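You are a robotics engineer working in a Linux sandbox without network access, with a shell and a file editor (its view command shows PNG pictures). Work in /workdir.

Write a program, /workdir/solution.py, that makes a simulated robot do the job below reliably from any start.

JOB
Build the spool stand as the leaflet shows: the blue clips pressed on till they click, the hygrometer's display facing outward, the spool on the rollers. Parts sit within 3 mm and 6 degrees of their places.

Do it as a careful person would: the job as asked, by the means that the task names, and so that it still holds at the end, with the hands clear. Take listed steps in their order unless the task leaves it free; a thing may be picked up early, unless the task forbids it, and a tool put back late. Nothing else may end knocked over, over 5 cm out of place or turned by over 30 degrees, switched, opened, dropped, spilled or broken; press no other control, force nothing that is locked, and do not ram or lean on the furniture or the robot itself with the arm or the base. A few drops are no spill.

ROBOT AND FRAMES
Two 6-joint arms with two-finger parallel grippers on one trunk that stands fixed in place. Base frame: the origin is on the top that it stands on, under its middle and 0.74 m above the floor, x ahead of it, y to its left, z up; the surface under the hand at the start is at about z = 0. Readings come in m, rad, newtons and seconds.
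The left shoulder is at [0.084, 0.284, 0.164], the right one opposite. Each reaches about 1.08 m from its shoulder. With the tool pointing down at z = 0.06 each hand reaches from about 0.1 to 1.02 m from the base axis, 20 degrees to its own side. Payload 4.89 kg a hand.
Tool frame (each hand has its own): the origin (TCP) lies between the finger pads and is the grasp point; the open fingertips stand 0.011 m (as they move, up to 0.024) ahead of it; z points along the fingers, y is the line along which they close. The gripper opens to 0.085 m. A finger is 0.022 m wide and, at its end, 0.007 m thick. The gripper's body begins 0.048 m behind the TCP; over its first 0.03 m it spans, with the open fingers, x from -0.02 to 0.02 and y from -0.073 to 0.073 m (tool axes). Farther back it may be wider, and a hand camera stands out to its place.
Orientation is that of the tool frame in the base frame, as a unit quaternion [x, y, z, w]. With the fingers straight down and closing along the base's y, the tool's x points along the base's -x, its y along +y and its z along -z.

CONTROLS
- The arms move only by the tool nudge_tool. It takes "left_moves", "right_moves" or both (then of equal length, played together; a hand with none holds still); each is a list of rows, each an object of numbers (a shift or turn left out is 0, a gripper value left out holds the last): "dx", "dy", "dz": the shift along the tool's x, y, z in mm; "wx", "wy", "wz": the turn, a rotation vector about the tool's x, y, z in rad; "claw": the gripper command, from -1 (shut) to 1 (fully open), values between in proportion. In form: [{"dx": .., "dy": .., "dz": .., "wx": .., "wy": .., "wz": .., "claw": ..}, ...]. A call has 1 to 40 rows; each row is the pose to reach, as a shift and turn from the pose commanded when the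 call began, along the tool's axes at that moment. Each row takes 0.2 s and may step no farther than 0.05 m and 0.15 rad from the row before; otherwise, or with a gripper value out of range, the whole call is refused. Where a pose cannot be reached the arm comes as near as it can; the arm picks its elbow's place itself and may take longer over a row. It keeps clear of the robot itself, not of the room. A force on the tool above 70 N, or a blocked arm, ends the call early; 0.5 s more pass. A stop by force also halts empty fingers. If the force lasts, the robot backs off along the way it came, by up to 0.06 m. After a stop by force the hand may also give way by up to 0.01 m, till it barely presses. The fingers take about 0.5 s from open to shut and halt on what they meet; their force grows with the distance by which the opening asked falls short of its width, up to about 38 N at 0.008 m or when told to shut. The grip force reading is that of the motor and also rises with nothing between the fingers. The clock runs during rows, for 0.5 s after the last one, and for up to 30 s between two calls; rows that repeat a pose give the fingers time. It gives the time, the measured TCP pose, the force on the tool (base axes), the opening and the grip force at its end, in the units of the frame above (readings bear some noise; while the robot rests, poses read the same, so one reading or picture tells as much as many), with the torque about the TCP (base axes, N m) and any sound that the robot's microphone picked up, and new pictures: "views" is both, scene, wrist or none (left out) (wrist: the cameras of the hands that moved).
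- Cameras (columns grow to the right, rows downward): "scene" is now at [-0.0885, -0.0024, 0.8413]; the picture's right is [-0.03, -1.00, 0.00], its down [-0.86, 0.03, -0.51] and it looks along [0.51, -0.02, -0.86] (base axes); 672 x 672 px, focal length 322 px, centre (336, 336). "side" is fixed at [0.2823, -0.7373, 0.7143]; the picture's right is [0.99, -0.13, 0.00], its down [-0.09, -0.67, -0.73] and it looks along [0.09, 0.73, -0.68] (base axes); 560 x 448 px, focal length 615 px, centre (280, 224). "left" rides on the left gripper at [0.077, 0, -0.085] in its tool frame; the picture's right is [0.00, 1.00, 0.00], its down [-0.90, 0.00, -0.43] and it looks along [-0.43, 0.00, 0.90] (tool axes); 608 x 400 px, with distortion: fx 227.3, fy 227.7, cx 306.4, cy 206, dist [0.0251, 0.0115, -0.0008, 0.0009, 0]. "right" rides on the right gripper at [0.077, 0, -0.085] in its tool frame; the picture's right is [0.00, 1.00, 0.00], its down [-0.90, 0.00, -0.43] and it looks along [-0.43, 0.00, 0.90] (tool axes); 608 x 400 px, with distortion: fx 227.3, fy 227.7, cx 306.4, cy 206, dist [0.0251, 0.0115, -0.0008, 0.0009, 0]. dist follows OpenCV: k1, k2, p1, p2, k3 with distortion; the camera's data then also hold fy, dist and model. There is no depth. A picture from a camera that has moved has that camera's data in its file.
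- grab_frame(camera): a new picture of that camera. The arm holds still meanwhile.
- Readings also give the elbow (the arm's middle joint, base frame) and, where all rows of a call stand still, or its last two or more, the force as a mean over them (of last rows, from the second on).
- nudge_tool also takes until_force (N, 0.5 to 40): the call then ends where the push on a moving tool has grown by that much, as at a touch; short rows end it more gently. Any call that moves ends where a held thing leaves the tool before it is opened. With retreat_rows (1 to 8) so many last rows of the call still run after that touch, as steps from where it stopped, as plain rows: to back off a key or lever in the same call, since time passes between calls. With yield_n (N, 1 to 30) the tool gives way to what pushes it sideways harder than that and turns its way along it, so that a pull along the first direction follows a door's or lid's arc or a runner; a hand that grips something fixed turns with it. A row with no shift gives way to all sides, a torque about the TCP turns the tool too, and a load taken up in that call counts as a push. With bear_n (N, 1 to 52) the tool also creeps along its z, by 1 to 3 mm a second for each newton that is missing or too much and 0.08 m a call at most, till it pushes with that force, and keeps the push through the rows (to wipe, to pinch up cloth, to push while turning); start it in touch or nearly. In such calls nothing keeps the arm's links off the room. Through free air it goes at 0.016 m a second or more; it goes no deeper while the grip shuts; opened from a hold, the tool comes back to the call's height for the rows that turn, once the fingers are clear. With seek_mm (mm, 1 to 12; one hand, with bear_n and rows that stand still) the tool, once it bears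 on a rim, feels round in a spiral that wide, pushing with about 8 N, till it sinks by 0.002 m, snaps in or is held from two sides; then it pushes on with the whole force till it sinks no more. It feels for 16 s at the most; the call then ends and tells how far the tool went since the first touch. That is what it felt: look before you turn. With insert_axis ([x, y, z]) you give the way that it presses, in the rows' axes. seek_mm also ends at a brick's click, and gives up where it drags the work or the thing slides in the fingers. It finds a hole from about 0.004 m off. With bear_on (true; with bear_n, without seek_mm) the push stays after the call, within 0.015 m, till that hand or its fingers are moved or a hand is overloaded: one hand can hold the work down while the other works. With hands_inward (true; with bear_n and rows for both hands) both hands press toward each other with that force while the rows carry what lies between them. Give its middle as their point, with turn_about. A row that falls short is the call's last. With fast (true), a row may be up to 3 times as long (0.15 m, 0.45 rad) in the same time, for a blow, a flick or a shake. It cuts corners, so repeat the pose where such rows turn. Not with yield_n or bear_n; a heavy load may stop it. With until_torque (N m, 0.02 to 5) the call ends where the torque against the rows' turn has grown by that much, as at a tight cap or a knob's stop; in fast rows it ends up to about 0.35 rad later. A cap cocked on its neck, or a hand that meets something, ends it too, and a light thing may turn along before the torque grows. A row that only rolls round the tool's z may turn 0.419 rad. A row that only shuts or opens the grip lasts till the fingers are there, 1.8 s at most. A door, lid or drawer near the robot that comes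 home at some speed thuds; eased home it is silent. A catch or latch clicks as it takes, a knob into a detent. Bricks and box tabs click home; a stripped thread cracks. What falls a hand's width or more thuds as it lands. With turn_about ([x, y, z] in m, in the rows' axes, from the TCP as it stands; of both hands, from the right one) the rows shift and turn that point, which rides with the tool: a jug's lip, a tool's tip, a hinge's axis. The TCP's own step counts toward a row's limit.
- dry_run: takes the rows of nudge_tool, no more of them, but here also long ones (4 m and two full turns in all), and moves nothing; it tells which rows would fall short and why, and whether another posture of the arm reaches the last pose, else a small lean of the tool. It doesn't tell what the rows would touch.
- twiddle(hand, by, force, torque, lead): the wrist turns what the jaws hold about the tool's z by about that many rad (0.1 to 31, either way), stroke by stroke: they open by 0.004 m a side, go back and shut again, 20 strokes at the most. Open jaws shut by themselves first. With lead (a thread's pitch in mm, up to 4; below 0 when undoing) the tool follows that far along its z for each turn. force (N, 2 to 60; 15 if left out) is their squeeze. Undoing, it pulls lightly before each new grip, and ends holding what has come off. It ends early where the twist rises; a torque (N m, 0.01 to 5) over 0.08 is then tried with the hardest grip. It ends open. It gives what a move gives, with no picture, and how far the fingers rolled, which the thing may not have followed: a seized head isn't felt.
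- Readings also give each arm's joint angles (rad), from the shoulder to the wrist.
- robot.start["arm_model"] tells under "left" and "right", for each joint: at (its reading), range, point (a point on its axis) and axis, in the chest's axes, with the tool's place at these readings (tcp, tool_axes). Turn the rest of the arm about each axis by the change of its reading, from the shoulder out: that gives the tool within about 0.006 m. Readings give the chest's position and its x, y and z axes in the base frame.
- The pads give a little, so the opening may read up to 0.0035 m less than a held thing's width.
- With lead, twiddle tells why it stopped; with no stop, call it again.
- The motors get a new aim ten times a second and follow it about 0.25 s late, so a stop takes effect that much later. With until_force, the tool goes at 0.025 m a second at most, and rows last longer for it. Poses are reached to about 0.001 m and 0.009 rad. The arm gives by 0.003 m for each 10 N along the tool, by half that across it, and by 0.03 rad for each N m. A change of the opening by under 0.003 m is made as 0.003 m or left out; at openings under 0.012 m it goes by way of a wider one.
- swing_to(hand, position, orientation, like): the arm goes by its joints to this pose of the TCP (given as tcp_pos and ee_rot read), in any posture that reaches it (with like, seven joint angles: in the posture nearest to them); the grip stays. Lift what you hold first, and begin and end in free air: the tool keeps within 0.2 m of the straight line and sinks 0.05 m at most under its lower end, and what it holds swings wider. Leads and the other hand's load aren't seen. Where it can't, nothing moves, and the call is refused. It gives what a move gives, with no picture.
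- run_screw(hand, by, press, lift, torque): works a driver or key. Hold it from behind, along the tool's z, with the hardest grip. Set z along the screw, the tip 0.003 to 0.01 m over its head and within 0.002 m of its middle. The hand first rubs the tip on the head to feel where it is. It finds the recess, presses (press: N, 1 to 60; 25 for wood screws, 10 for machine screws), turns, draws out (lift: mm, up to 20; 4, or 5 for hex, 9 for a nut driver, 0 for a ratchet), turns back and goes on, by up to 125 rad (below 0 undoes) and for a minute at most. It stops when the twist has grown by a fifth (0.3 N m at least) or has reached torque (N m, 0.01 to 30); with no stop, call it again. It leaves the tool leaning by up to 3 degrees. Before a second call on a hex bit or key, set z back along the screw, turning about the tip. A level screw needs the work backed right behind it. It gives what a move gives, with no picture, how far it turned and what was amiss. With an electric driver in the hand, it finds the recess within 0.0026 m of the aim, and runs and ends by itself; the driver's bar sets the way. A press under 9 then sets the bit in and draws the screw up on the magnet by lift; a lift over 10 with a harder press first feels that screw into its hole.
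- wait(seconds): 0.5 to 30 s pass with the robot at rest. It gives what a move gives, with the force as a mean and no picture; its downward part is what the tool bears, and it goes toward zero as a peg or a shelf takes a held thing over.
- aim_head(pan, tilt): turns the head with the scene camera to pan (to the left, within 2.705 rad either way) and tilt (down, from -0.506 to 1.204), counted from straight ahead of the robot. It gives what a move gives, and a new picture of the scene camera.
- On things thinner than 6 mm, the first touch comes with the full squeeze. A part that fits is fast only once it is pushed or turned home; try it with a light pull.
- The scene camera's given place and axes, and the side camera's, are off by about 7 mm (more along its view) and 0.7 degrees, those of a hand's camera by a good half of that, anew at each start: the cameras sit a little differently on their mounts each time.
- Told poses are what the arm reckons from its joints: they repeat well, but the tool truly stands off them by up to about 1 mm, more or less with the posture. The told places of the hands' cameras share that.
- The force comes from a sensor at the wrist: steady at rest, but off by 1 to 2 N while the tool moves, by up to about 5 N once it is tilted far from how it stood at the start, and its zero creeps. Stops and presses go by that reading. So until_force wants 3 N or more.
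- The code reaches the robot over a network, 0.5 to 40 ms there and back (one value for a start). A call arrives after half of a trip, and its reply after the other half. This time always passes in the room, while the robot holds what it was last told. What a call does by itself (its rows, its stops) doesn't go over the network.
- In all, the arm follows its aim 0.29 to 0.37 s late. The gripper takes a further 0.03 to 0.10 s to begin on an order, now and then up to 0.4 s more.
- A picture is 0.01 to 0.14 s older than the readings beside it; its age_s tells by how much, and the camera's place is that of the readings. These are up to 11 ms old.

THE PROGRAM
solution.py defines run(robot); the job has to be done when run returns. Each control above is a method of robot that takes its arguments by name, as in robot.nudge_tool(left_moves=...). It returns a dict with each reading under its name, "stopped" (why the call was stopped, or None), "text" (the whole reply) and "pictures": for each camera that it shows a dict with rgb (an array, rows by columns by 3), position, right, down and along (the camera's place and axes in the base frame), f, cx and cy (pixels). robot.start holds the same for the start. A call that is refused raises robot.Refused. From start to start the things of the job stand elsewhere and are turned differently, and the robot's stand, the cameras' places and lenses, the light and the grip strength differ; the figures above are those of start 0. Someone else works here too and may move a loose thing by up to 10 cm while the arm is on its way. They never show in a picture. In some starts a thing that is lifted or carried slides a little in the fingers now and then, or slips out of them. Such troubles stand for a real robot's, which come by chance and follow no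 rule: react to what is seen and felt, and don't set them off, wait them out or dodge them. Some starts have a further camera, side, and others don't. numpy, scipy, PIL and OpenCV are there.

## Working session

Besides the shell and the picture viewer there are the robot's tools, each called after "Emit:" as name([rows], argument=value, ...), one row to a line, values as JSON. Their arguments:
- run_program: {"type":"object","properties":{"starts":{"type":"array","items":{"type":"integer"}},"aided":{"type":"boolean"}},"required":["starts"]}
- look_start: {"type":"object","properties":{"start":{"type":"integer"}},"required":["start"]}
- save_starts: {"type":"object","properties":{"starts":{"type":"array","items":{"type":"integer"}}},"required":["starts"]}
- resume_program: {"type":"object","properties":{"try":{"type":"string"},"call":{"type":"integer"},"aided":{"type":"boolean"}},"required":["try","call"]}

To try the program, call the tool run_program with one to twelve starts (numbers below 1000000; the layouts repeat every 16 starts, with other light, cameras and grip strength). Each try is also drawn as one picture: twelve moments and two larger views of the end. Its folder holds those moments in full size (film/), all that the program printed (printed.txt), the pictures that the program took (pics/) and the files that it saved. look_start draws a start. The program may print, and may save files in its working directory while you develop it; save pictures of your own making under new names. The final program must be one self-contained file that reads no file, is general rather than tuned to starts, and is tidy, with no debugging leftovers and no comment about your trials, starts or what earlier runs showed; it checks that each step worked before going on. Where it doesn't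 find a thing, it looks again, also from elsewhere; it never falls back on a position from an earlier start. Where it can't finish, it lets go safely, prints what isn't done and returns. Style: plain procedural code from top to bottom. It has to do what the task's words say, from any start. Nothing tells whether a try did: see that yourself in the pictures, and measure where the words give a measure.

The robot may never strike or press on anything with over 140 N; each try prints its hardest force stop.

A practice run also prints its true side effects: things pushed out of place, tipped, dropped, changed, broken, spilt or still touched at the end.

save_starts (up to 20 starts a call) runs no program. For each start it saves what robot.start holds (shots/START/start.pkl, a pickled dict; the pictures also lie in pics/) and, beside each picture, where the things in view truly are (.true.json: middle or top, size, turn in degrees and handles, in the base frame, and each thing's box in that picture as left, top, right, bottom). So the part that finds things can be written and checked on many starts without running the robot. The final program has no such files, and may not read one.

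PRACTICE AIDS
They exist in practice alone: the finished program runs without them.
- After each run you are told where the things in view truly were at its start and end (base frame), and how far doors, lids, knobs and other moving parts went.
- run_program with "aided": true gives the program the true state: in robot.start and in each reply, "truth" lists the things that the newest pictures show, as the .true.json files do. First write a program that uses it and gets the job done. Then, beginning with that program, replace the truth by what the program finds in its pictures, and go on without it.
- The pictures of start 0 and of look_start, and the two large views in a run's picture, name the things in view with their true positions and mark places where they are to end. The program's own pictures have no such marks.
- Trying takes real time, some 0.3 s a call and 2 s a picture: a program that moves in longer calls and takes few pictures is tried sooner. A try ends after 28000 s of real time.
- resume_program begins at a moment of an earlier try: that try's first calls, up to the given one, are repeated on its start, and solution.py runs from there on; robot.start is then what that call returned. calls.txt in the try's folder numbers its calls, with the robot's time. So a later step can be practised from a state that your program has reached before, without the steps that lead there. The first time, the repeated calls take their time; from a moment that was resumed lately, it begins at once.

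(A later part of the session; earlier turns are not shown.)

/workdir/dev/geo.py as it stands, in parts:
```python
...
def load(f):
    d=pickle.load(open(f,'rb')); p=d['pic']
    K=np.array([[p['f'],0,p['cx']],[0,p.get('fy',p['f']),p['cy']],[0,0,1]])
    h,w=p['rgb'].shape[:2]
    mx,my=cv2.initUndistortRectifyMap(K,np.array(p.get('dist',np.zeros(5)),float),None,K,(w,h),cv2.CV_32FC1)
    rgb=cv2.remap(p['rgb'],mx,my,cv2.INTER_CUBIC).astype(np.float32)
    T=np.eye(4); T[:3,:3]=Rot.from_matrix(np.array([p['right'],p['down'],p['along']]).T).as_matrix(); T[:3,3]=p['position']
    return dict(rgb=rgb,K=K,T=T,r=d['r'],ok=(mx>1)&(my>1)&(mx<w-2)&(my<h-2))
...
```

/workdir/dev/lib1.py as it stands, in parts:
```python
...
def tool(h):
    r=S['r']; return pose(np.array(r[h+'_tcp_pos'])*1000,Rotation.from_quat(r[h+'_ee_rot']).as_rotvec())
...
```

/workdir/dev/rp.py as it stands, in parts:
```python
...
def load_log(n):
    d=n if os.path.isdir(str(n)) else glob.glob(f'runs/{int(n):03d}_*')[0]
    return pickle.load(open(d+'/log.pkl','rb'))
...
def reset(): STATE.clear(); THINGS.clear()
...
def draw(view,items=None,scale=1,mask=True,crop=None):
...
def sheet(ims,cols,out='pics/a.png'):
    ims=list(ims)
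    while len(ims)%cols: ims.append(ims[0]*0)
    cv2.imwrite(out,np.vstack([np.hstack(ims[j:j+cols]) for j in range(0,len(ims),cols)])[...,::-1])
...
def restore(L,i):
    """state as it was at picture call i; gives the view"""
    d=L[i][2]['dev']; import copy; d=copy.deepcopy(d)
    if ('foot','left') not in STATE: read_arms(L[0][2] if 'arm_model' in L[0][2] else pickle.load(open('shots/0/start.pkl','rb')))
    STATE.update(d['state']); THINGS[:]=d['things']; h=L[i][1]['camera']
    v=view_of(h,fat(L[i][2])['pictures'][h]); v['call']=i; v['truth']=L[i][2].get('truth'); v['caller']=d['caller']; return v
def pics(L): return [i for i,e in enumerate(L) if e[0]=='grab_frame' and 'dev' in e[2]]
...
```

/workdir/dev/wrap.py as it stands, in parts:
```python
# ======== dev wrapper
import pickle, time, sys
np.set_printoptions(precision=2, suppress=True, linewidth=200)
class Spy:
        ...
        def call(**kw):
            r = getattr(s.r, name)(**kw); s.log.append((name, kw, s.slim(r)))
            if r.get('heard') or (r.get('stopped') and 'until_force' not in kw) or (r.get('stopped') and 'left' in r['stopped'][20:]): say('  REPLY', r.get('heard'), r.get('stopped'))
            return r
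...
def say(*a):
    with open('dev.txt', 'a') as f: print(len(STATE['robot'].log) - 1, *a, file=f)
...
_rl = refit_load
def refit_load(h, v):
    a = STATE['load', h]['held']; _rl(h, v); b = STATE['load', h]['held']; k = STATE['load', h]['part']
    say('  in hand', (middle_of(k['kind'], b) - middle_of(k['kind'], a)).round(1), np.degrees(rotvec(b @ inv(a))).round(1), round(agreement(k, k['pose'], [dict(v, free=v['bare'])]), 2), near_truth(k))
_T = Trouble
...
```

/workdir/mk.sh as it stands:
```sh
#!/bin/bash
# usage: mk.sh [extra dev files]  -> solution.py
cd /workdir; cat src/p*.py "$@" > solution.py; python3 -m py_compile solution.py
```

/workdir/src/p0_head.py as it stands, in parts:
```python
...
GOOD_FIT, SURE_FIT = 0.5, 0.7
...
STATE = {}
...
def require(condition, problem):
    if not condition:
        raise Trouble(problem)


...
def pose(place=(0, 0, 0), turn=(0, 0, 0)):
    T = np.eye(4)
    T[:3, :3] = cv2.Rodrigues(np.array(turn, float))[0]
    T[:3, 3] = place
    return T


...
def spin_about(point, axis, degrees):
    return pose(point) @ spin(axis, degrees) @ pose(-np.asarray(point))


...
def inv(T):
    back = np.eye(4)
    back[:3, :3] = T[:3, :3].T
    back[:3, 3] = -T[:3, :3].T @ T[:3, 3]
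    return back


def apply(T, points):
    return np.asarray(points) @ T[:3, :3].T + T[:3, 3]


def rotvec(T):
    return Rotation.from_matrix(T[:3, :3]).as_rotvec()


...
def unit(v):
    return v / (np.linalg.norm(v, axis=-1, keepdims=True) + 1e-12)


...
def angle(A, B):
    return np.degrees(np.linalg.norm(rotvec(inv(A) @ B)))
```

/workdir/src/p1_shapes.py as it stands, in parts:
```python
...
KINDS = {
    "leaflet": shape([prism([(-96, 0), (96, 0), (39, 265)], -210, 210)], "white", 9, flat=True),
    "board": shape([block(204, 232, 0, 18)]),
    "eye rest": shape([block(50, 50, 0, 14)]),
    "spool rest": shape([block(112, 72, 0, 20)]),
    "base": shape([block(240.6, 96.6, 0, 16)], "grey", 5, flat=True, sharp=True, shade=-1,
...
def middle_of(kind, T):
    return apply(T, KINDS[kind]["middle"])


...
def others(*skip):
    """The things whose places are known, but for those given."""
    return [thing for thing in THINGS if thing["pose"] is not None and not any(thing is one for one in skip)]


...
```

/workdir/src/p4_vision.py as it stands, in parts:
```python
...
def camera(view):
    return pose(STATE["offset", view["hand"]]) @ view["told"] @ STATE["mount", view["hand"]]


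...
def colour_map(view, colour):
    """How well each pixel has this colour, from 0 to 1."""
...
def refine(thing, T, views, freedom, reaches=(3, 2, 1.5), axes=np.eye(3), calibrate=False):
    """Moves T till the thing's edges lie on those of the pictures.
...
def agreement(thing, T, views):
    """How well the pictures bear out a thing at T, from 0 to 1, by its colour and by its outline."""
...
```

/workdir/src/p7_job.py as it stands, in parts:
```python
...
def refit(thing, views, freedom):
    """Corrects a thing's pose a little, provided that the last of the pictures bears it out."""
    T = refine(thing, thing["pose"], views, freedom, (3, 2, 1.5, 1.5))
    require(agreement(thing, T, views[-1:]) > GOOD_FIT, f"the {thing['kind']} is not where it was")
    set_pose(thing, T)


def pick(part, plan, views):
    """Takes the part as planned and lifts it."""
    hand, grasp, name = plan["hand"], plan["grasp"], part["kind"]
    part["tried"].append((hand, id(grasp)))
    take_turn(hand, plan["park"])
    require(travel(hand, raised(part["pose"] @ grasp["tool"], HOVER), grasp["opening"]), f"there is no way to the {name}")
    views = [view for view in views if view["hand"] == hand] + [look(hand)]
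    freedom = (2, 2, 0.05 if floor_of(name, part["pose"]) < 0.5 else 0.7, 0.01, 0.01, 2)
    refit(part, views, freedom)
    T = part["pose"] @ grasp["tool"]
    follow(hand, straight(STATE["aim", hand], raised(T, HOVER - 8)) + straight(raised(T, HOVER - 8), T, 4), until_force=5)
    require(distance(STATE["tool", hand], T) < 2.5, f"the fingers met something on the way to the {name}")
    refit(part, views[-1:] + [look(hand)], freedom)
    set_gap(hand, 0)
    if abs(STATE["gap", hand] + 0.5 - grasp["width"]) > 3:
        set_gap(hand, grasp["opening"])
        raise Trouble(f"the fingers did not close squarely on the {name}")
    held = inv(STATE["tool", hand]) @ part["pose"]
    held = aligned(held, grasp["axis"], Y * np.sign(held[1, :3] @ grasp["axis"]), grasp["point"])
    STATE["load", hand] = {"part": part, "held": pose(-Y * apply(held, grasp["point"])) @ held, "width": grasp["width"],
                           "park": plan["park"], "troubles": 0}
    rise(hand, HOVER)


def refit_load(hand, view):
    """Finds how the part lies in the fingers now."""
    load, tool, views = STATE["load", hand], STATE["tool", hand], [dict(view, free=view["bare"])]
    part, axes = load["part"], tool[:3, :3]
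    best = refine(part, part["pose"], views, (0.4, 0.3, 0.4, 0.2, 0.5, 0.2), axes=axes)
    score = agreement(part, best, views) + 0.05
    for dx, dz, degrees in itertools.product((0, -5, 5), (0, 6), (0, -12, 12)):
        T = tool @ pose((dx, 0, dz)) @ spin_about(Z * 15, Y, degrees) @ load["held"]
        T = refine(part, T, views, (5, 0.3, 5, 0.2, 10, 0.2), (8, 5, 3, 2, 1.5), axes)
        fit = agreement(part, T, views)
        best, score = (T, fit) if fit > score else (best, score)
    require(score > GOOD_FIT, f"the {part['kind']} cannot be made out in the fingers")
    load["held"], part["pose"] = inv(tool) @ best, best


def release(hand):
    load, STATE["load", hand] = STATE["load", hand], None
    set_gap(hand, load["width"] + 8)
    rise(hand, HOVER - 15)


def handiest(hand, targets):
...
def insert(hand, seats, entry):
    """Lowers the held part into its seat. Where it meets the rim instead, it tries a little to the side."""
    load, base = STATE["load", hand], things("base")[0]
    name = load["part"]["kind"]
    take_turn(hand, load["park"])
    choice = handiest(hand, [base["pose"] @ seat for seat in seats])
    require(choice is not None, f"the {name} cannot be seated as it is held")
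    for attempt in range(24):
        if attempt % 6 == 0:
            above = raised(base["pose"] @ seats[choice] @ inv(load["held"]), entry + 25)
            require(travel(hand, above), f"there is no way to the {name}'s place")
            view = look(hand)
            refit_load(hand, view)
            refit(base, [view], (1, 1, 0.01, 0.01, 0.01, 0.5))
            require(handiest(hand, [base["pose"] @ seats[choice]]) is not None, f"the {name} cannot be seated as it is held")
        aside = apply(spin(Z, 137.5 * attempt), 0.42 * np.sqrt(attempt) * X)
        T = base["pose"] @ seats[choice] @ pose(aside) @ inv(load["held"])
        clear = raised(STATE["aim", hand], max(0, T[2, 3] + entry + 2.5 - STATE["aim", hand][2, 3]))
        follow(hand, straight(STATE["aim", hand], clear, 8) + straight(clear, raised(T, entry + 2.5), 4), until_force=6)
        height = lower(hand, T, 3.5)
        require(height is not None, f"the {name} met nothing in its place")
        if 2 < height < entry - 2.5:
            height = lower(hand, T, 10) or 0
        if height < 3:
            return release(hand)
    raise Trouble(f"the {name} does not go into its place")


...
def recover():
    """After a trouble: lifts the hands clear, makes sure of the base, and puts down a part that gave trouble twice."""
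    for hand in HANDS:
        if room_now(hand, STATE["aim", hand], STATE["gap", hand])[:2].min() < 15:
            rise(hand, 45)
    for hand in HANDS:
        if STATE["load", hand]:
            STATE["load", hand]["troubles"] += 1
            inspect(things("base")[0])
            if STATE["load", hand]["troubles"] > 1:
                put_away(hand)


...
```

```bash
cd /workdir && cat > dev/ih2.py <<'EOF'
exec(open('/workdir/dev/rp.py').read())
import warnings; warnings.simplefilter('ignore')
for r in sys.argv[1:]:
  L=load_log(r); P=pics(L); reset()
  for k,i in enumerate(P):
    if L[i][2]['dev']['caller'] in('insert','set_down') and L[P[k-1]][2]['dev']['caller']=='pick':
        v=restore(L,i); h=v['hand']; load=STATE['load',h]; part=load['part']; tool=STATE['tool',h]; ax=tool[:3,:3]; w=[dict(v,free=v['bare'])]; T0=part['pose']
        K=refine(part,T0,w,(0.4,0.3,0.4,0.2,0.5,0.2),axes=ax); out=[]
        for rots,fr in (((0,),1),((0,-12,12),10)):
            F=[refine(part,tool@pose((dx,0,dz))@spin_about(Z*15,Y,d)@load['held'],w,(5,.3,5,.2,fr,.2),(8,5,3,2,1.5),ax) for dx,dz,d in itertools.product((0,-5,5),(0,6),rots)]
            U=max(F,key=lambda U:agreement(part,U,w))
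            out.append(f"{(ax.T@(middle_of(part['kind'],U)-middle_of(part['kind'],T0)))[[0,2]].round(1)} {np.degrees(ax.T@rotvec(U@inv(T0)))[1]:.1f} {agreement(part,U,w):.2f}")
        print(i,part['kind'][:5],f"{agreement(part,K,w):.2f}",' | '.join(out))
EOF
python3 dev/ih2.py 16 17
```

```text
102 frame 0.83 [ 0.2 -0.1] 0.0 0.83 | [ 0.3 -0. ] 0.1 0.83
123 frame 0.72 [ 0.1 10.8] -0.2 0.83 | [ 0.1 10.9] -0.3 0.84
144 rolle 0.75 [-0.9  0.5] 0.1 0.76 | [-2.6  4.8] -8.3 0.61
165 rolle 0.83 [-1.   0.3] 0.0 0.80 | [-1.   0.5] -0.3 0.84
101 frame 0.88 [-0.3 -0.1] 0.1 0.89 | [-0.3 -0.1] 0.1 0.89
122 frame 0.88 [ 0.4 -0.3] 0.2 0.88 | [ 0.5 -0.3] 0.3 0.89
143 rolle 0.80 [-0.6  0.4] 0.1 0.78 | [-0.6  0.3] 0.3 0.76
164 rolle 0.82 [-0.9  0.8] 0.1 0.81 | [-0.6  0.4] 0.3 0.82
186 clip 0.74 [-1.4  1.9] 0.3 0.79 | [-1.   2.3] 8.4 0.91
283 clip 0.76 [-0.3 -0.1] 0.3 0.76 | [-0.1  0.6] 7.1 0.91
356 clip 0.68 [-3.3  3.9] 0.0 0.84 | [-3.2  3.7] 0.4 0.84
377 clip 0.74 [0.1 0.7] 0.4 0.79 | [0.2 1.7] 8.1 0.90
449 clip 0.82 [-2.1  1.9] 0.1 0.91 | [-2.   1.9] 0.5 0.91
469 clip 0.70 [-1.7  1.1] 0.1 0.76 | [-0.2 -0.1] 13.6 0.87
504 clip 0.64 [-1.5  2.4] 0.1 0.73 | [-1.3  3. ] 8.7 0.78
575 clip 0.63 [-2.5  2.3] 0.0 0.76 | [-1.4  0.8] 3.1 0.76
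```

```bash
cd /workdir && python3 - <<'EOF'
p='/workdir/src/p7_job.py'; s=open(p).read()
old=s[s.index("def refit_load"):s.index("def release")]
new='''def refit_load(hand, view):
    """Finds how the part lies in the fingers now, and notes if it has slid."""
    load, tool, views = STATE["load", hand], STATE["tool", hand], [dict(view, free=view["bare"])]
    part, axes, name = load["part"], tool[:3, :3], load["part"]["kind"]
    kept = best = refine(part, part["pose"], views, (0.4, 0.3, 0.4, 0.2, 0.5, 0.2), axes=axes)
    kept_fit = agreement(part, kept, views)
    score, sight = kept_fit + 0.05, unit(middle_of(name, kept) - camera(view)[:3, 3])
    for dx, dz, degrees in itertools.product((0, -5, 5), (0, 6), (0, -12, 12)):
        T = tool @ pose((dx, 0, dz)) @ spin_about(Z * 15, Y, degrees) @ load["held"]
        T = refine(part, T, views, (5, 0.3, 5, 0.2, 10, 0.2), (8, 5, 3, 2, 1.5), axes)
        T = T if name != "spool" else pose(T[:3, 3] - kept[:3, 3]) @ kept
        fit, shift = agreement(part, T, views), middle_of(name, T) - middle_of(name, kept)
        # One picture says little about the distance along the line of sight.
        plain = np.linalg.norm(shift - 0.72 * (shift @ sight) * sight) > 1.6 or angle(T, kept) * KINDS[name]["radius"] > 240
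        if fit > score and (plain or kept_fit < GOOD_FIT):
            best, score = T, fit
    require(score > GOOD_FIT, f"the {name} cannot be made out in the fingers")
    load["held"], load["slid"], part["pose"] = inv(tool) @ best, load["slid"] or best is not kept, best


'''
s=s.replace(old,new)
s=s.replace('"park": plan["park"], "troubles": 0}','"park": plan["park"], "troubles": 0, "slid": False}')
s=s.replace('''            refit(base, [view], (1, 1, 0.01, 0.01, 0.01, 0.5))
''','''            require(name != "clip" or not load["slid"], "the clip has slid in the fingers")
            refit(base, [view], (1, 1, 0.01, 0.01, 0.01, 0.5))
''')
s=s.replace('''            if STATE["load", hand]["troubles"] > 1:''','''            if STATE["load", hand]["troubles"] > 1 or STATE["load", hand]["slid"]:''')
open(p,'w').write(s)
p='/workdir/dev/wrap.py'; s=open(p).read()
s=s.replace("import pickle, time, sys","import pickle, time, sys, warnings\nwarnings.simplefilter('ignore')")
s=s.replace("say('  in hand',","say('  in hand', 'SLID' if STATE['load', h]['slid'] else '',")
open(p,'w').write(s)
EOF
./mk.sh dev/wrap.py
```

```text
(no output)
```

Emit:
run_program(starts=[0,3], aided=true)

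```text
start 0: the program ran to its end; ended at 713 s after 471 calls; force stops 0; side effects: none; picture: runs/018_start0/film.png
truly, at the start (base frame, m): stand base middle [0.436, -0.057, 0.008], turned 91.0 degrees; orange side frame middle [0.417, 0.205, 0.033], turned -90.0 degrees; white roller middle [0.347, 0.244, 0.026], turned -90.0 degrees; orange side frame middle [0.463, 0.205, 0.033], turned -90.0 degrees; white roller middle [0.347, 0.164, 0.026], turned -90.0 degrees; green desiccant pod middle [0.288, -0.234, 0.022], turned -89.0 degrees; black hygrometer middle [0.484, -0.22, 0.019], turned -113.0 degrees; yellow filament eye middle [0.194, -0.305, 0.04], turned -119.0 degrees; small sample spool middle [0.432, -0.335, 0.084], turned -93.0 degrees; blue axle clip middle [0.298, 0.396, 0.006], turned 85.0 degrees; blue axle clip middle [0.398, 0.372, 0.006], turned -22.0 degrees; blue axle clip middle [0.261, -0.024, 0.006], turned 116.0 degrees; blue axle clip middle [0.526, 0.273, 0.006], turned -144.0 degrees; leaflet middle [0.645, 0.013, 0.133], turned -88.0 degrees; spool rest middle [0.432, -0.333, 0.01], turned -93.0 degrees; parts board middle [0.365, 0.205, 0.009], turned -90.0 degrees
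truly, at the end (base frame, m): stand base middle [0.491, -0.056, 0.008], turned 98.0 degrees; orange side frame middle [0.525, -0.05, 0.033], turned -82.0 degrees; white roller middle [0.498, -0.095, 0.048], turned -82.0 degrees; orange side frame middle [0.457, -0.061, 0.033], turned -82.0 degrees; white roller middle [0.486, -0.016, 0.048], turned 98.0 degrees; green desiccant pod middle [0.288, -0.234, 0.022], turned -89.0 degrees; black hygrometer middle [0.484, -0.22, 0.019], turned -113.0 degrees; yellow filament eye middle [0.194, -0.305, 0.04], turned -119.0 degrees; small sample spool middle [0.432, -0.335, 0.084], turned -93.0 degrees; blue axle clip middle [0.298, 0.396, 0.006], turned 85.0 degrees; blue axle clip middle [0.398, 0.372, 0.006], turned -22.0 degrees; blue axle clip middle [0.452, -0.021, 0.063], turned 99.0 degrees; blue axle clip middle [0.526, 0.273, 0.006], turned -144.0 degrees
Trying again: the roller met nothing in its place
Trying again: the clip did not click
Trying again: the clip did not click
Trying again: the clip did not click
Trying again: the clip did not click
Trying again: the clip did not click
Trying again: the clip did not click
Trying again: the clip did not click
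Left: ['clip', 'clip', 'clip', 'clip', 'pod', 'hygrometer', 'eye', 'spool']

start 3: the program ran to its end; ended at 1115 s after 655 calls; force stops 0; side effects: none; picture: runs/018_start3/film.png
truly, at the start (base frame, m): stand base middle [0.341, 0.009, 0.008], turned -85.0 degrees; orange side frame middle [0.417, 0.255, 0.033], turned -90.0 degrees; white roller middle [0.347, 0.294, 0.026], turned -90.0 degrees; orange side frame middle [0.463, 0.255, 0.033], turned -90.0 degrees; white roller middle [0.347, 0.214, 0.026], turned -90.0 degrees; green desiccant pod middle [0.229, -0.101, 0.022], turned 121.0 degrees; black hygrometer middle [0.274, -0.334, 0.019], turned 146.0 degrees; yellow filament eye middle [0.333, -0.248, 0.04], turned -108.0 degrees; small sample spool middle [0.45, -0.285, 0.084], turned -124.0 degrees; blue axle clip middle [0.18, 0.131, 0.006], turned -33.0 degrees; blue axle clip middle [0.561, 0.255, 0.006], turned -74.0 degrees; blue axle clip middle [0.248, 0.06, 0.006], turned -82.0 degrees; blue axle clip middle [0.471, 0.05, 0.006], turned 7.0 degrees; leaflet middle [0.637, -0.035, 0.133], turned -92.0 degrees; spool rest middle [0.451, -0.284, 0.01], turned -124.0 degrees; parts board middle [0.365, 0.255, 0.009], turned -90.0 degrees
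truly, at the end (base frame, m): stand base middle [0.341, 0.009, 0.008], turned -85.0 degrees; orange side frame middle [0.375, 0.011, 0.033], turned -85.0 degrees; white roller middle [0.339, 0.049, 0.048], turned -85.0 degrees; orange side frame middle [0.307, 0.006, 0.033], turned -85.0 degrees; white roller middle [0.344, -0.032, 0.048], turned -85.0 degrees; green desiccant pod middle [0.334, 0.105, 0.028], turned 95.0 degrees; black hygrometer middle [0.319, -0.085, 0.025], turned -85.0 degrees; yellow filament eye middle [0.373, -0.085, 0.04], turned -85.0 degrees; small sample spool middle [0.341, 0.008, 0.116], turned -85.0 degrees; blue axle clip middle [0.311, -0.034, 0.063], turned 95.0 degrees; blue axle clip middle [0.304, 0.046, 0.063], turned 96.0 degrees; blue axle clip middle [0.372, 0.051, 0.063], turned 95.0 degrees; blue axle clip middle [0.379, -0.029, 0.063], turned 94.0 degrees
Trying again: the clip is not seen in its place
Trying again: the clip cannot be made out in the fingers
Trying again: the clip cannot be made out in the fingers
Trying again: the clip is not where it was
Trying again: the clip cannot be made out in the fingers
Trying again: the clip has slid in the fingers
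Trying again: the clip has slid in the fingers
Left: []
```

```bash
cd /workdir; grep -v "   best" runs/018_start0/dev.txt | awk '$1>140' | cut -c1-150 | head -48; echo; grep -v "   best\|refit clip" runs/018_start3/dev.txt | awk '$1>170' | cut -c1-130
```

```text
142 inspect frame [463.  205.1   6.5  90.2   0.    0. ] err [0.  0.1 0.5] y-90.0 t0
142 plan frame ('left', 0, 1, 8, 0)
145   refit frame [463.1 205.1   6.6  90.1   0.    0. ] 0.93 err [0.1 0.1 0.6] y-90.0 t0
147   refit frame [463.1 205.1   6.8  90.1   0.    0. ] 0.88 err [0.1 0.1 0.8] y-90.0 t0
149   picked gap 7.9
152   in hand  [-0.1 -0.  -0.1] [ 0.   0.1 -0.1] 0.89 err [-0.3  0.4  0.7] y-82.0 t0
152   refit base [491.3 -53.4   0.   98.3  -0.   -0. ] 0.92 err [0.3 0.6 0. ] y98.0 t0
154   lower 3.5 9.8 [0.4 0.1]
156   lower 3.5 9.4 [0.3 0.1]
158   lower 3.5 10.9 [0.4 0.6]
160   lower 3.5 9.9 [-0.2 -0.1]
162   lower 3.5 9.8 [-0.6  0.5]
164   lower 3.5 10.7 [ 0.2 -0.3]
167   in hand  [0.  0.2 0.1] [ 0.1 -0.1 -0. ] 0.86 err [-0.3  0.   1.1] y-82.0 t0
167   refit base [491.  -53.3   0.   98.3   0.   -0. ] 0.9 err [-0.   0.7  0. ] y98.0 t0
169   lower 3.5 8.7 [-0.3  0.1]
171   lower 3.5 10.5 [-0.3  0.1]
173   lower 3.5 10.4 [ 0.2 -0.4]
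175   lower 3.5 10.4 [-0.   0.2]
177   lower 3.5 10.7 [0.6 0.3]
179   lower 3.5 0.7 [-0.2 -0.3]
182   seated frame True 0.92 err [ 1.3  0.7 -0. ] y-82.0 t0
188 inspect frame [417.3 205.1   6.5 -89.9  -0.   -0. ] err [0.3 0.1 0.5] y-90.0 t0
188 plan frame ('left', 0, 1, 8, 0)
192   refit frame [417.2 205.    6.6 -89.8  -0.   -0. ] 0.89 err [0.2 0.  0.6] y-90.0 t0
194   refit frame [417.2 204.9   6.7 -89.8  -0.   -0. ] 0.89 err [ 0.2 -0.1  0.7] y-90.0 t0
196   picked gap 7.9
199   in hand  [-0.1 -0.   0. ] [ 0.1  0.  -0.1] 0.85 err [-0.2 -0.2  0.2] y-82.0 t0
199   refit base [490.  -53.6   0.   98.5   0.   -0. ] 0.8 err [-0.   0.4  0. ] y98.0 t0
201   lower 3.5 0.3 [-0.1 -0.2]
204   seated frame True 0.92 err [-0.4  0.4  0. ] y-82.0 t0
210 inspect roller [347.1 164.1  26.7 -89.8  -0.   -0. ] err [0.1 0.1 0.7] y-90.0 t90
210 plan roller ('left', 0, 5, 20.5, 0)
215   refit roller [347.2 164.1  26.7 -89.9  -0.   -0. ] 0.79 err [0.2 0.1 0.7] y-90.0 t90
217   refit roller [347.2 164.1  26.7 -90.1  -0.   -0. ] 0.84 err [0.2 0.1 0.7] y-90.0 t90
219   picked gap 19.6
222   in hand SLID [-5.5  0.1  5.6] [-0.  -5.4  0. ] 0.54 err [-5.3  0.1 -4.8] y-81.0 t90
222   refit base [489.7 -53.6   0.   98.5   0.   -0. ] 0.88 err [-0.3  0.4  0. ] y98.0 t0
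224   lower 3.5 12.5 [0.5 0.5]
225   lower 10 12.2 [1.  0.5]
227   lower 3.5 12.5 [ 0.4 -0. ]
228   lower 10 12.5 [-0.4 -0.2]
230   lower 3.5 12.9 [ 0. -0.]
231   lower 10 12.6 [0.1 0.2]
233   lower 3.5 12.8 [-0.4  0.5]
234   lower 10 12.5 [0.5 0.5]
236   lower 3.5 12.7 [ 0.  -0.2]
237   lower 10 12.5 [-0.4 -0.4]

175 inspect clip [471.1  52.3   6.    6.8  -0.   90. ] err [ 0.4 -0.2  0. ] y7.0 t90
175 plan clip ('left', 0, 64, 22, 38)
182   picked gap 22.0
186   in hand  [ 0.5 -0.1  0.3] [ 0.  0. -0.] 0.8 err [ 0.8 -0.1  2. ] y95.0 t0
186   refit base [341.3   8.5   0.  -85.5  -0.    0. ] 0.73 err [ 0.3 -0.5  0. ] y-85.0 t0
188   lower 3.5 7.6 [-0.4 -0.1]
190   lower 3.5 7.4 [0.1 0.4]
192   lower 3.5 7.6 [ 0.1 -0. ]
194   lower 3.5 7.9 [-0.1 -0.3]
196   lower 3.5 8.0 [-0.4 -0. ]
198   lower 3.5 3.2 [-0.2  0. ]
199   lower 10 3.2 [-0.6 -0.3]
202   in hand  [ 0.1 -0.1  0.1] [ 0.   0.1 -0. ] 0.87 err [ 1.4 -0.1  1.9] y95.0 t0
202   refit base [341.7   8.3   0.  -85.6  -0.    0. ] 0.6 err [ 0.7 -0.7  0. ] y-85.0 t0
204   lower 3.5 7.6 [-0.1  0.2]
206   lower 3.5 7.8 [-0.   0.2]
208   lower 3.5 3.2 [-0.3 -0.2]
209   lower 10 3.0 [-0.2 -0.3]
212   seated clip False 0.87 err [ 0.7 -0.9 -1.4] y95.0 t0
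212 TROUBLE the clip is not seen in its place 0.87
218 inspect clip [377.6 -28.2  62.4 -85.1  -0.    0. ] err [-0.4 -0.2  1. ] y95.0 t0
218   seated clip False 0.86 err [ 0.7 -0.9 -1.4] y95.0 t0
218 plan clip ('left', 0, 8, 22, 0)
227   picked gap 22.0
230   in hand  [0.  0.  0.1] [-0.  0.  0.] 0.83 err [-0.6  0.2  0.6] y94.0 t0
230   refit base [341.8   8.4   0.  -85.5  -0.    0. ] 0.8 err [ 0.8 -0.6  0. ] y-85.0 t0
232   lower 3.5 7.1 [ 0.2 -0.1]
234   lower 3.5 6.4 [0.3 0.1]
236   lower 3.5 6.9 [ 0.3 -0.3]
238   lower 3.5 7.3 [ 0.6 -0.1]
240   lower 3.5 2.4 [ 0.5 -0.4]
241   lower 10 2.4 [ 0.5 -0.5]
244   seated clip True 0.88 err [-0.2  0.2 -1.4] y94.0 t0
248   lower 4 0.9 [0.3 0.3]
252   REPLY snap None
253   pressed
284 inspect clip [181.5  67.6   6.  -75.8  -0.   90. ] err [ 0. -0.  0.] y-76.0 t90
284 plan clip ('left', 0, 69, 22, 30)
292   picked gap 22.0
296   in hand  [ 0.6 -0.1  0.4] [ 0.  -0.1 -0. ] 0.65 err [0.4 0.2 2. ] y95.0 t1
296   refit base [341.2   9.5   0.  -84.9  -0.    0. ] 0.66 err [0.2 0.5 0. ] y-85.0 t0
298   lower 3.5 7.0 [ 0. -0.]
300   lower 3.5 6.9 [-0.6 -0.5]
302   lower 3.5 7.3 [-0.4 -0. ]
304   lower 3.5 7.4 [-0.2 -0.4]
306   lower 3.5 3.5 [0.1 0.3]
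307   lower 10 3.4 [-0.2  0.3]
309   lower 3.5 7.9 [-0.2 -0.6]
312   in hand  [ 0.3 -0.   0.2] [ 0. -0. -0.] 0.88 err [1.  0.6 2.1] y95.0 t1
312   refit base [341.8   9.6   0.  -84.8  -0.    0. ] 0.66 err [0.8 0.6 0. ] y-85.0 t0
314   lower 3.5 6.9 [0.  0.4]
316   lower 3.5 3.2 [-0.1  0.1]
317   lower 10 3.0 [-0.3  0.2]
319   lower 3.5 7.6 [ 0.3 -0.2]
321   lower 3.5 2.9 [-0.2  0.4]
322   lower 10 2.8 [-0.4  0.3]
325   seated clip True 0.67 err [ 1.   1.5 -1.4] y95.0 t0
329   lower 4 1.0 [ 0.3 -0.1]
333   REPLY snap None
334   pressed
340 inspect clip [181.7 133.2   6.  -32.8  -0.   90. ] err [0.3 0.  0. ] y-33.0 t90
340 plan clip ('left', 0, 65, 22, 38)
348   picked gap 22.0
352   in hand  [ 0.4 -0.1  0.2] [ 0.  0. -0.] 0.69 err [0.2 0.8 1.6] y95.0 t0
352   refit base [341.8   8.7   0.  -85.   -0.    0. ] 0.7 err [ 0.8 -0.3  0. ] y-85.0 t0
354   lower 3.5 7.4 [-0.2  0.3]
356   lower 3.5 8.1 [-0.1 -0.1]
358   lower 3.5 7.4 [-0.   0.3]
360   lower 3.5 3.4 [0.1 0.1]
361   lower 10 3.3 [-0.1 -0.2]
363   lower 3.5 8.4 [0.5 0.1]
365   lower 3.5 3.3 [0.1 0.1]
366   lower 10 3.0 [-0.2 -0.2]
369   seated clip True 0.57 err [ 0.5 -0.1 -1.4] y95.0 t0
373   lower 4 1.0 [ 0.5 -0.1]
376   REPLY snap None
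377   pressed
383 inspect clip [563.8 255.2   6.  -73.5   0.   90. ] err [ 0.3 -0.5  0. ] y-74.0 t90
383 plan clip ('left', 0, 65, 22, 38)
390   picked gap 22.0
393 TROUBLE the clip cannot be made out in the fingers 0.03
400 inspect base [342.1   9.   -0.  -85.5   0.    0. ] err [ 1.1 -0.  -0. ] y-85.0 t0
403 TROUBLE the clip cannot be made out in the fingers 0.14
410 inspect base [342.    8.7  -0.  -85.5   0.    0. ] err [ 1.  -0.3 -0. ] y-85.0 t0
413   in hand  [0.4 0.1 0.2] [ 0.  0. -0.] 0.67 err [-0.5  0.3 -0.3] y-89.0 t90
415   lower 3.5 0.5 [-0.  -0.1]
428 inspect clip [ 224.3 -220.3    6.   -88.8   -0.    90. ] err [ 0.7 -0.4  0. ] y-89.0 t90
428 plan clip ('left', 0, 67, 22, 38)
439 TROUBLE the clip is not where it was 0.42
451 inspect clip [ 224.3 -220.5    6.   -88.6   -0.    90. ] err [ 0.7 -0.5  0. ] y-89.0 t90
451 plan clip ('left', 0, 68, 22, 45)
463   picked gap 22.0
466 TROUBLE the clip cannot be made out in the fingers 0.0
473 inspect base [341.6   8.8  -0.  -85.5  -0.    0. ] err [ 0.6 -0.2 -0. ] y-85.0 t0
476   in hand SLID [-0.9 -0.   4.8] [ 0.  12.4 -0. ] 0.78 err [ 6.2  1.1 -0.9] y95.0 t1
476 TROUBLE the clip has slid in the fingers 0.78
483 inspect base [341.5   8.8  -0.  -85.4  -0.    0. ] err [ 0.5 -0.2 -0. ] y-85.0 t0
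486   in hand SLID [-0.4  0.  -0.3] [-0.  0.  0.] 0.77 err [ 0.8 -0.2 -4.6] y0.0 t78
488   lower 3.5 None [-0.2 -0.4]
496 inspect clip [220.    1.5   6.    1.6  -0.   90. ] err [ 0.1 -0.1  0. ] y0.0 t90
496 plan clip ('left', 0, 67, 22, 45)
504   picked gap 22.0
508   in hand SLID [-3.5  0.   7.6] [0.  4.1 0. ] 0.81 err [ 9.1  0.8 -1.1] y95.0 t1
508 TROUBLE the clip has slid in the fingers 0.81
514 inspect base [341.5   8.6  -0.  -85.4  -0.   -0. ] err [ 0.5 -0.4 -0. ] y-85.0 t0
517   in hand SLID [ 2.6  0.1 -2.3] [-0.   2.4  0. ] 0.82 err [-0.5 -0.3 -4.3] y135.0 t86
519   lower 3.5 None [-0.4  0.2]
531 inspect clip [ 219.9 -220.     6.   135.3   -0.    90. ] err [ 0.8 -0.1  0. ] y135.0 t90
531 plan clip ('right', 0, 64, 22, 38)
538   picked gap 22.0
541   in hand  [ 0.1 -0.   0.1] [-0. -0.  0.] 0.77 err [-0.6  0.1  0.3] y94.0 t1
541   refit base [341.4   7.9  -0.  -84.6  -0.   -0. ] 0.81 err [ 0.4 -1.1 -0. ] y-85.0 t0
543   lower 3.5 6.0 [ 0.1 -0.1]
545   lower 3.5 5.8 [0.2 0.7]
547   lower 3.5 5.7 [0.  0.4]
549   lower 3.5 1.7 [0.2 0.4]
552   seated clip True 0.84 err [-0.2 -0.5 -1.4] y96.0 t0
556   lower 4 0.5 [-0.2 -0.3]
561   REPLY snap None
562   pressed
568 inspect pod [ 229.1 -101.2   -0.   -58.2   -0.    -0. ] err [ 0.1 -0.2 -0. ] y121.0 t0
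568 plan pod ('right', 0, 1, 28, 0)
572   refit pod [ 229.1 -101.2   -0.   -58.2   -0.    -0. ] 0.82 err [ 0.1 -0.2 -0. ] y121.0 t0
574   refit pod [ 229.8 -101.    -0.   -58.5   -0.    -0. ] 0.89 err [ 0.8  0.  -0. ] y121.0 t0
576   picked gap 28.1
579   in hand  [ 0.  -0.3  0.1] [ 0.   0.2 -0.1] 0.89 err [ 1.4 -0.3  0. ] y95.0 t1
579   refit base [342.8   8.4  -0.  -85.   -0.   -0. ] 0.72 err [ 1.8 -0.6 -0. ] y-85.0 t0
581   lower 3.5 8.8 [-0.2  0.3]
583   lower 3.5 0.1 [0.2 0.1]
586   seated pod True 0.88 err [ 0.4 -1.  -0. ] y95.0 t0
592 inspect hygrometer [ 273.8 -333.9    0.   147.6   -0.     0. ] err [-0.2  0.1  0. ] y146.0 t0
592 plan hygrometer ('right', 0, 4, 14, 10)
596   refit hygrometer [ 273.8 -334.     0.   147.5   -0.     0. ] 0.78 err [-0.2  0.   0. ] y146.0 t0
598   refit hygrometer [ 274.1 -334.5    0.   147.2   -0.     0. ] 0.72 err [ 0.1 -0.5  0. ] y146.0 t0
600   picked gap 14.0
604   in hand  [ 0.1 -0.2  0. ] [-0. -0. -0.] 0.62 err [-0.1  0.9 -0.2] y-85.0 t0
604   refit base [341.8   9.5  -0.  -85.3  -0.   -0. ] 0.73 err [ 0.8  0.5 -0. ] y-85.0 t0
606   lower 3.5 -0.2 [-0.1 -0.4]
609   seated hygrometer True 0.69 err [ 0.4  1.4 -0. ] y-85.0 t0
615 inspect eye [ 334.  -248.1    6.7  162.5    0.     0. ] err [ 1.  -0.1  0.7] y-108.0 t0
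615 plan eye ('right', 0, 0, 20, 0)
618   refit eye [ 333.9 -248.1    6.6  162.4    0.     0. ] 0.86 err [ 0.9 -0.1  0.6] y-108.0 t0
620   refit eye [ 334.  -248.     6.7  162.1   -0.     0. ] 0.84 err [1.  0.  0.7] y-108.0 t0
622   picked gap 20.0
625   in hand SLID [ 0.6 -0.1  8.1] [ 0.  -5.9 -0. ] 0.8 err [ 0.4 -0.6 -7.7] y-86.0 t0
625   refit base [341.5   9.   -0.  -84.9  -0.   -0. ] 0.64 err [ 0.5 -0.  -0. ] y-85.0 t0
627   lower 3.5 2.2 [-0.3  0.5]
628   lower 10 1.4 [-0.2  0.7]
631   seated eye True 0.89 err [ 1.   0.5 -0. ] y-85.0 t0
638 inspect spool [ 450.7 -285.3   84.6 -123.8   -0.    -0. ] err [ 0.7 -0.3  0.6] y-124.0 t90
638 plan spool ('right', 0, 1, 44, 0)
641   refit spool [ 450.7 -285.2   84.6 -123.8   -0.    -0. ] 0.81 err [ 0.7 -0.2  0.6] y-124.0 t90
643   refit spool [ 450.5 -285.1   84.6 -123.8    0.    -0. ] 0.84 err [ 0.5 -0.1  0.6] y-124.0 t90
645   picked gap 43.9
648   in hand  [-0.2  0.1 -0.1] [ 0. -0.  0.] 0.82 err [-0.1 -0.2  1. ] y-85.0 t90
648   refit base [341.6   8.9  -0.  -84.9  -0.   -0. ] 0.91 err [ 0.6 -0.1 -0. ] y-85.0 t0
650   lower 3.5 -0.0 [ 0.4 -0.2]
653   seated spool True 0.88 err [0.6 0.9 1.6] y-85.0 t90
```

View /workdir/runs/018_start3/film.png

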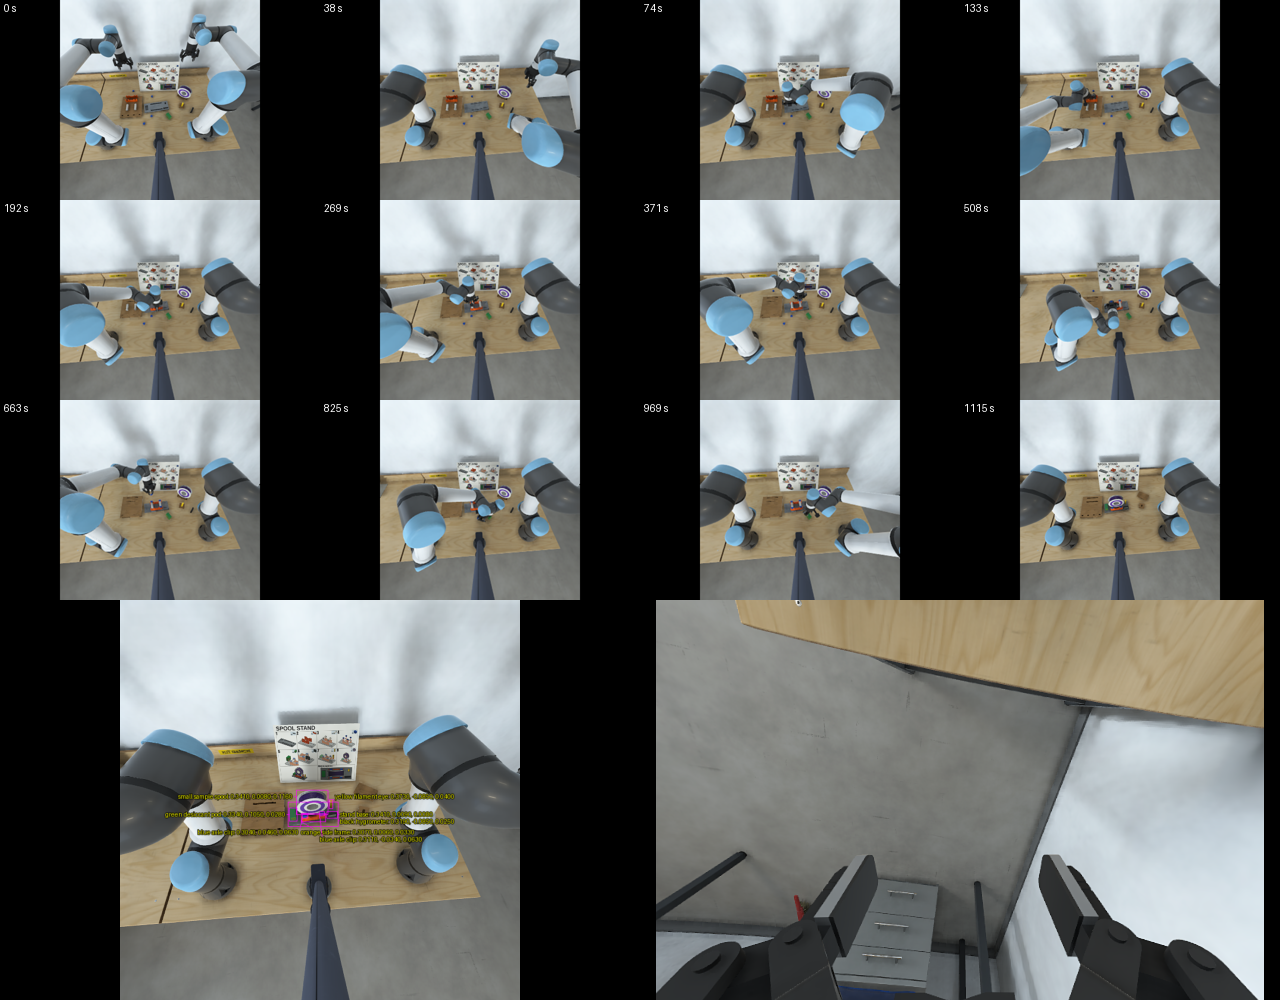

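```bash
cd /workdir && grep -v "   best" runs/018_start0/dev.txt | awk '$1>237' | grep -v "lower 3.5\|lower 10\|refit" | cut -c1-130 | head -30; cat > dev/vw.py <<'EOF'
exec(open('/workdir/dev/rp.py').read())
import warnings; warnings.simplefilter('ignore')
# usage: vw.py run:call[,call] ...  shows the load (or the thing nearest the tool)
ims=[]; cm=[]
for a in sys.argv[1:]:
  r,cs=a.split(':'); L=load_log('runs/'+r)
  for i in map(int,cs.split(',')):
    reset(); restore(L,pics(L)[0]); v=restore(L,i); h=v['hand']; v['free']=v['bare']
    th=STATE['load',h]['part'] if STATE['load',h] else min([t for t in others() if KINDS[t['kind']]['grips']],key=lambda t:np.linalg.norm(middle_of(t['kind'],t['pose'])-apply(STATE['tool',h],(0,0,25))))
    sc=min(4,75/KINDS[th['kind']]['radius']); c=(middle_of(th['kind'],th['pose']),320)
    ims.append(np.ascontiguousarray(draw(v,[(th,th['pose'])],sc,True,c)))
    cm.append(np.ascontiguousarray(draw(dict(v,rgb=np.dstack([255*colour_map(v,KINDS[th['kind']]['colour'])]*3)),[],sc,True,c)))
    print(i,th['kind'],round(agreement(th,th['pose'],[v]),2),end='; ')
sheet(ims+cm,len(ims))
EOF
python3 dev/vw.py 018_start0:222 018_start3:625,393,439,508,604
```

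```text
243   in hand SLID [ 3.4  0.1 -1.3] [-0.   6.2  0. ] 0.63 err [-1.7  0.6 -4. ] y-81.0 t95
248 TROUBLE the roller met nothing in its place 0.86
256 inspect base [490.1 -53.6   0.   98.4   0.   -0. ] err [0.1 0.4 0. ] y98.0 t0
259   in hand SLID [-0.1 -0.1 -0. ] [ 0.  0. -0.] 0.65 err [ 1.2 -0.3 -2.6] y45.0 t89
269 inspect roller [ 338.8 -119.7   12.    45.1   -0.    -0. ] err [-0.2  0.3  0. ] y45.0 t90
269 plan roller ('left', 0, 3, 20.5, 10)
276   picked gap 19.6
279   in hand  [ 0.3 -0.3  0.2] [ 0.   0.1 -0. ] 0.56 err [0.9 0.9 0.4] y99.0 t90
284   seated roller True 0.82 err [ 0.7  0.7 -0. ] y99.0 t90
290 inspect roller [347.1 243.4  26.7  90.2   0.    0. ] err [0.1 0.4 0.7] y-90.0 t90
290 plan roller ('left', 0, 6, 20.5, 0)
297   picked gap 20.0
300   in hand  [-0.1 -0.4 -0. ] [-0.   0.1 -0.1] 0.71 err [0.  0.7 0.5] y-82.0 t90
305   seated roller True 0.82 err [0.7 0.7 0. ] y-81.0 t90
311 inspect clip [258.3 -24.9   6.  117.5   0.   90. ] err [-0.4  0.3  0. ] y116.0 t90
311 plan clip ('left', 0, 64, 22, 38)
319   picked gap 22.0
322   in hand  [ 0.2 -0.1  0.1] [-0.   0.1 -0. ] 0.75 err [1.8 1.1 0.5] y98.0 t2
325   REPLY snap stopped in row 8 (left hand): the force on the tool changed by as much as was asked; the commanded pose now lies 
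328   seated clip True 0.79 err [ 0.9  0.9 -0.4] y99.0 t0
332   lower 4 1.0 [-0.2  0.3]
343 TROUBLE the clip did not click 0.79
349 inspect clip [450.9 -19.1  60.7  99.9   0.    0. ] err [-0.1  0.9  0.3] y99.0 t0
349   seated clip True 0.85 err [-0.1  0.9 -0.4] y99.0 t0
353   lower 4 1.1 [0.2 0.2]
364 TROUBLE the clip did not click 0.85
370 inspect clip [450.6 -19.5  61.  -80.7   0.    0. ] err [-0.4  0.5  0.6] y99.0 t0
370   seated clip True 0.84 err [-0.1  0.9 -0.4] y99.0 t0
374   lower 4 1.2 [ 0.4 -0.1]
385 TROUBLE the clip did not click 0.84
222 roller 0.34; 625 eye 0.61; 393 clip 0.06; 439 clip 0.4; 508 clip 0.54; 604 hygrometer 0.51; 
```

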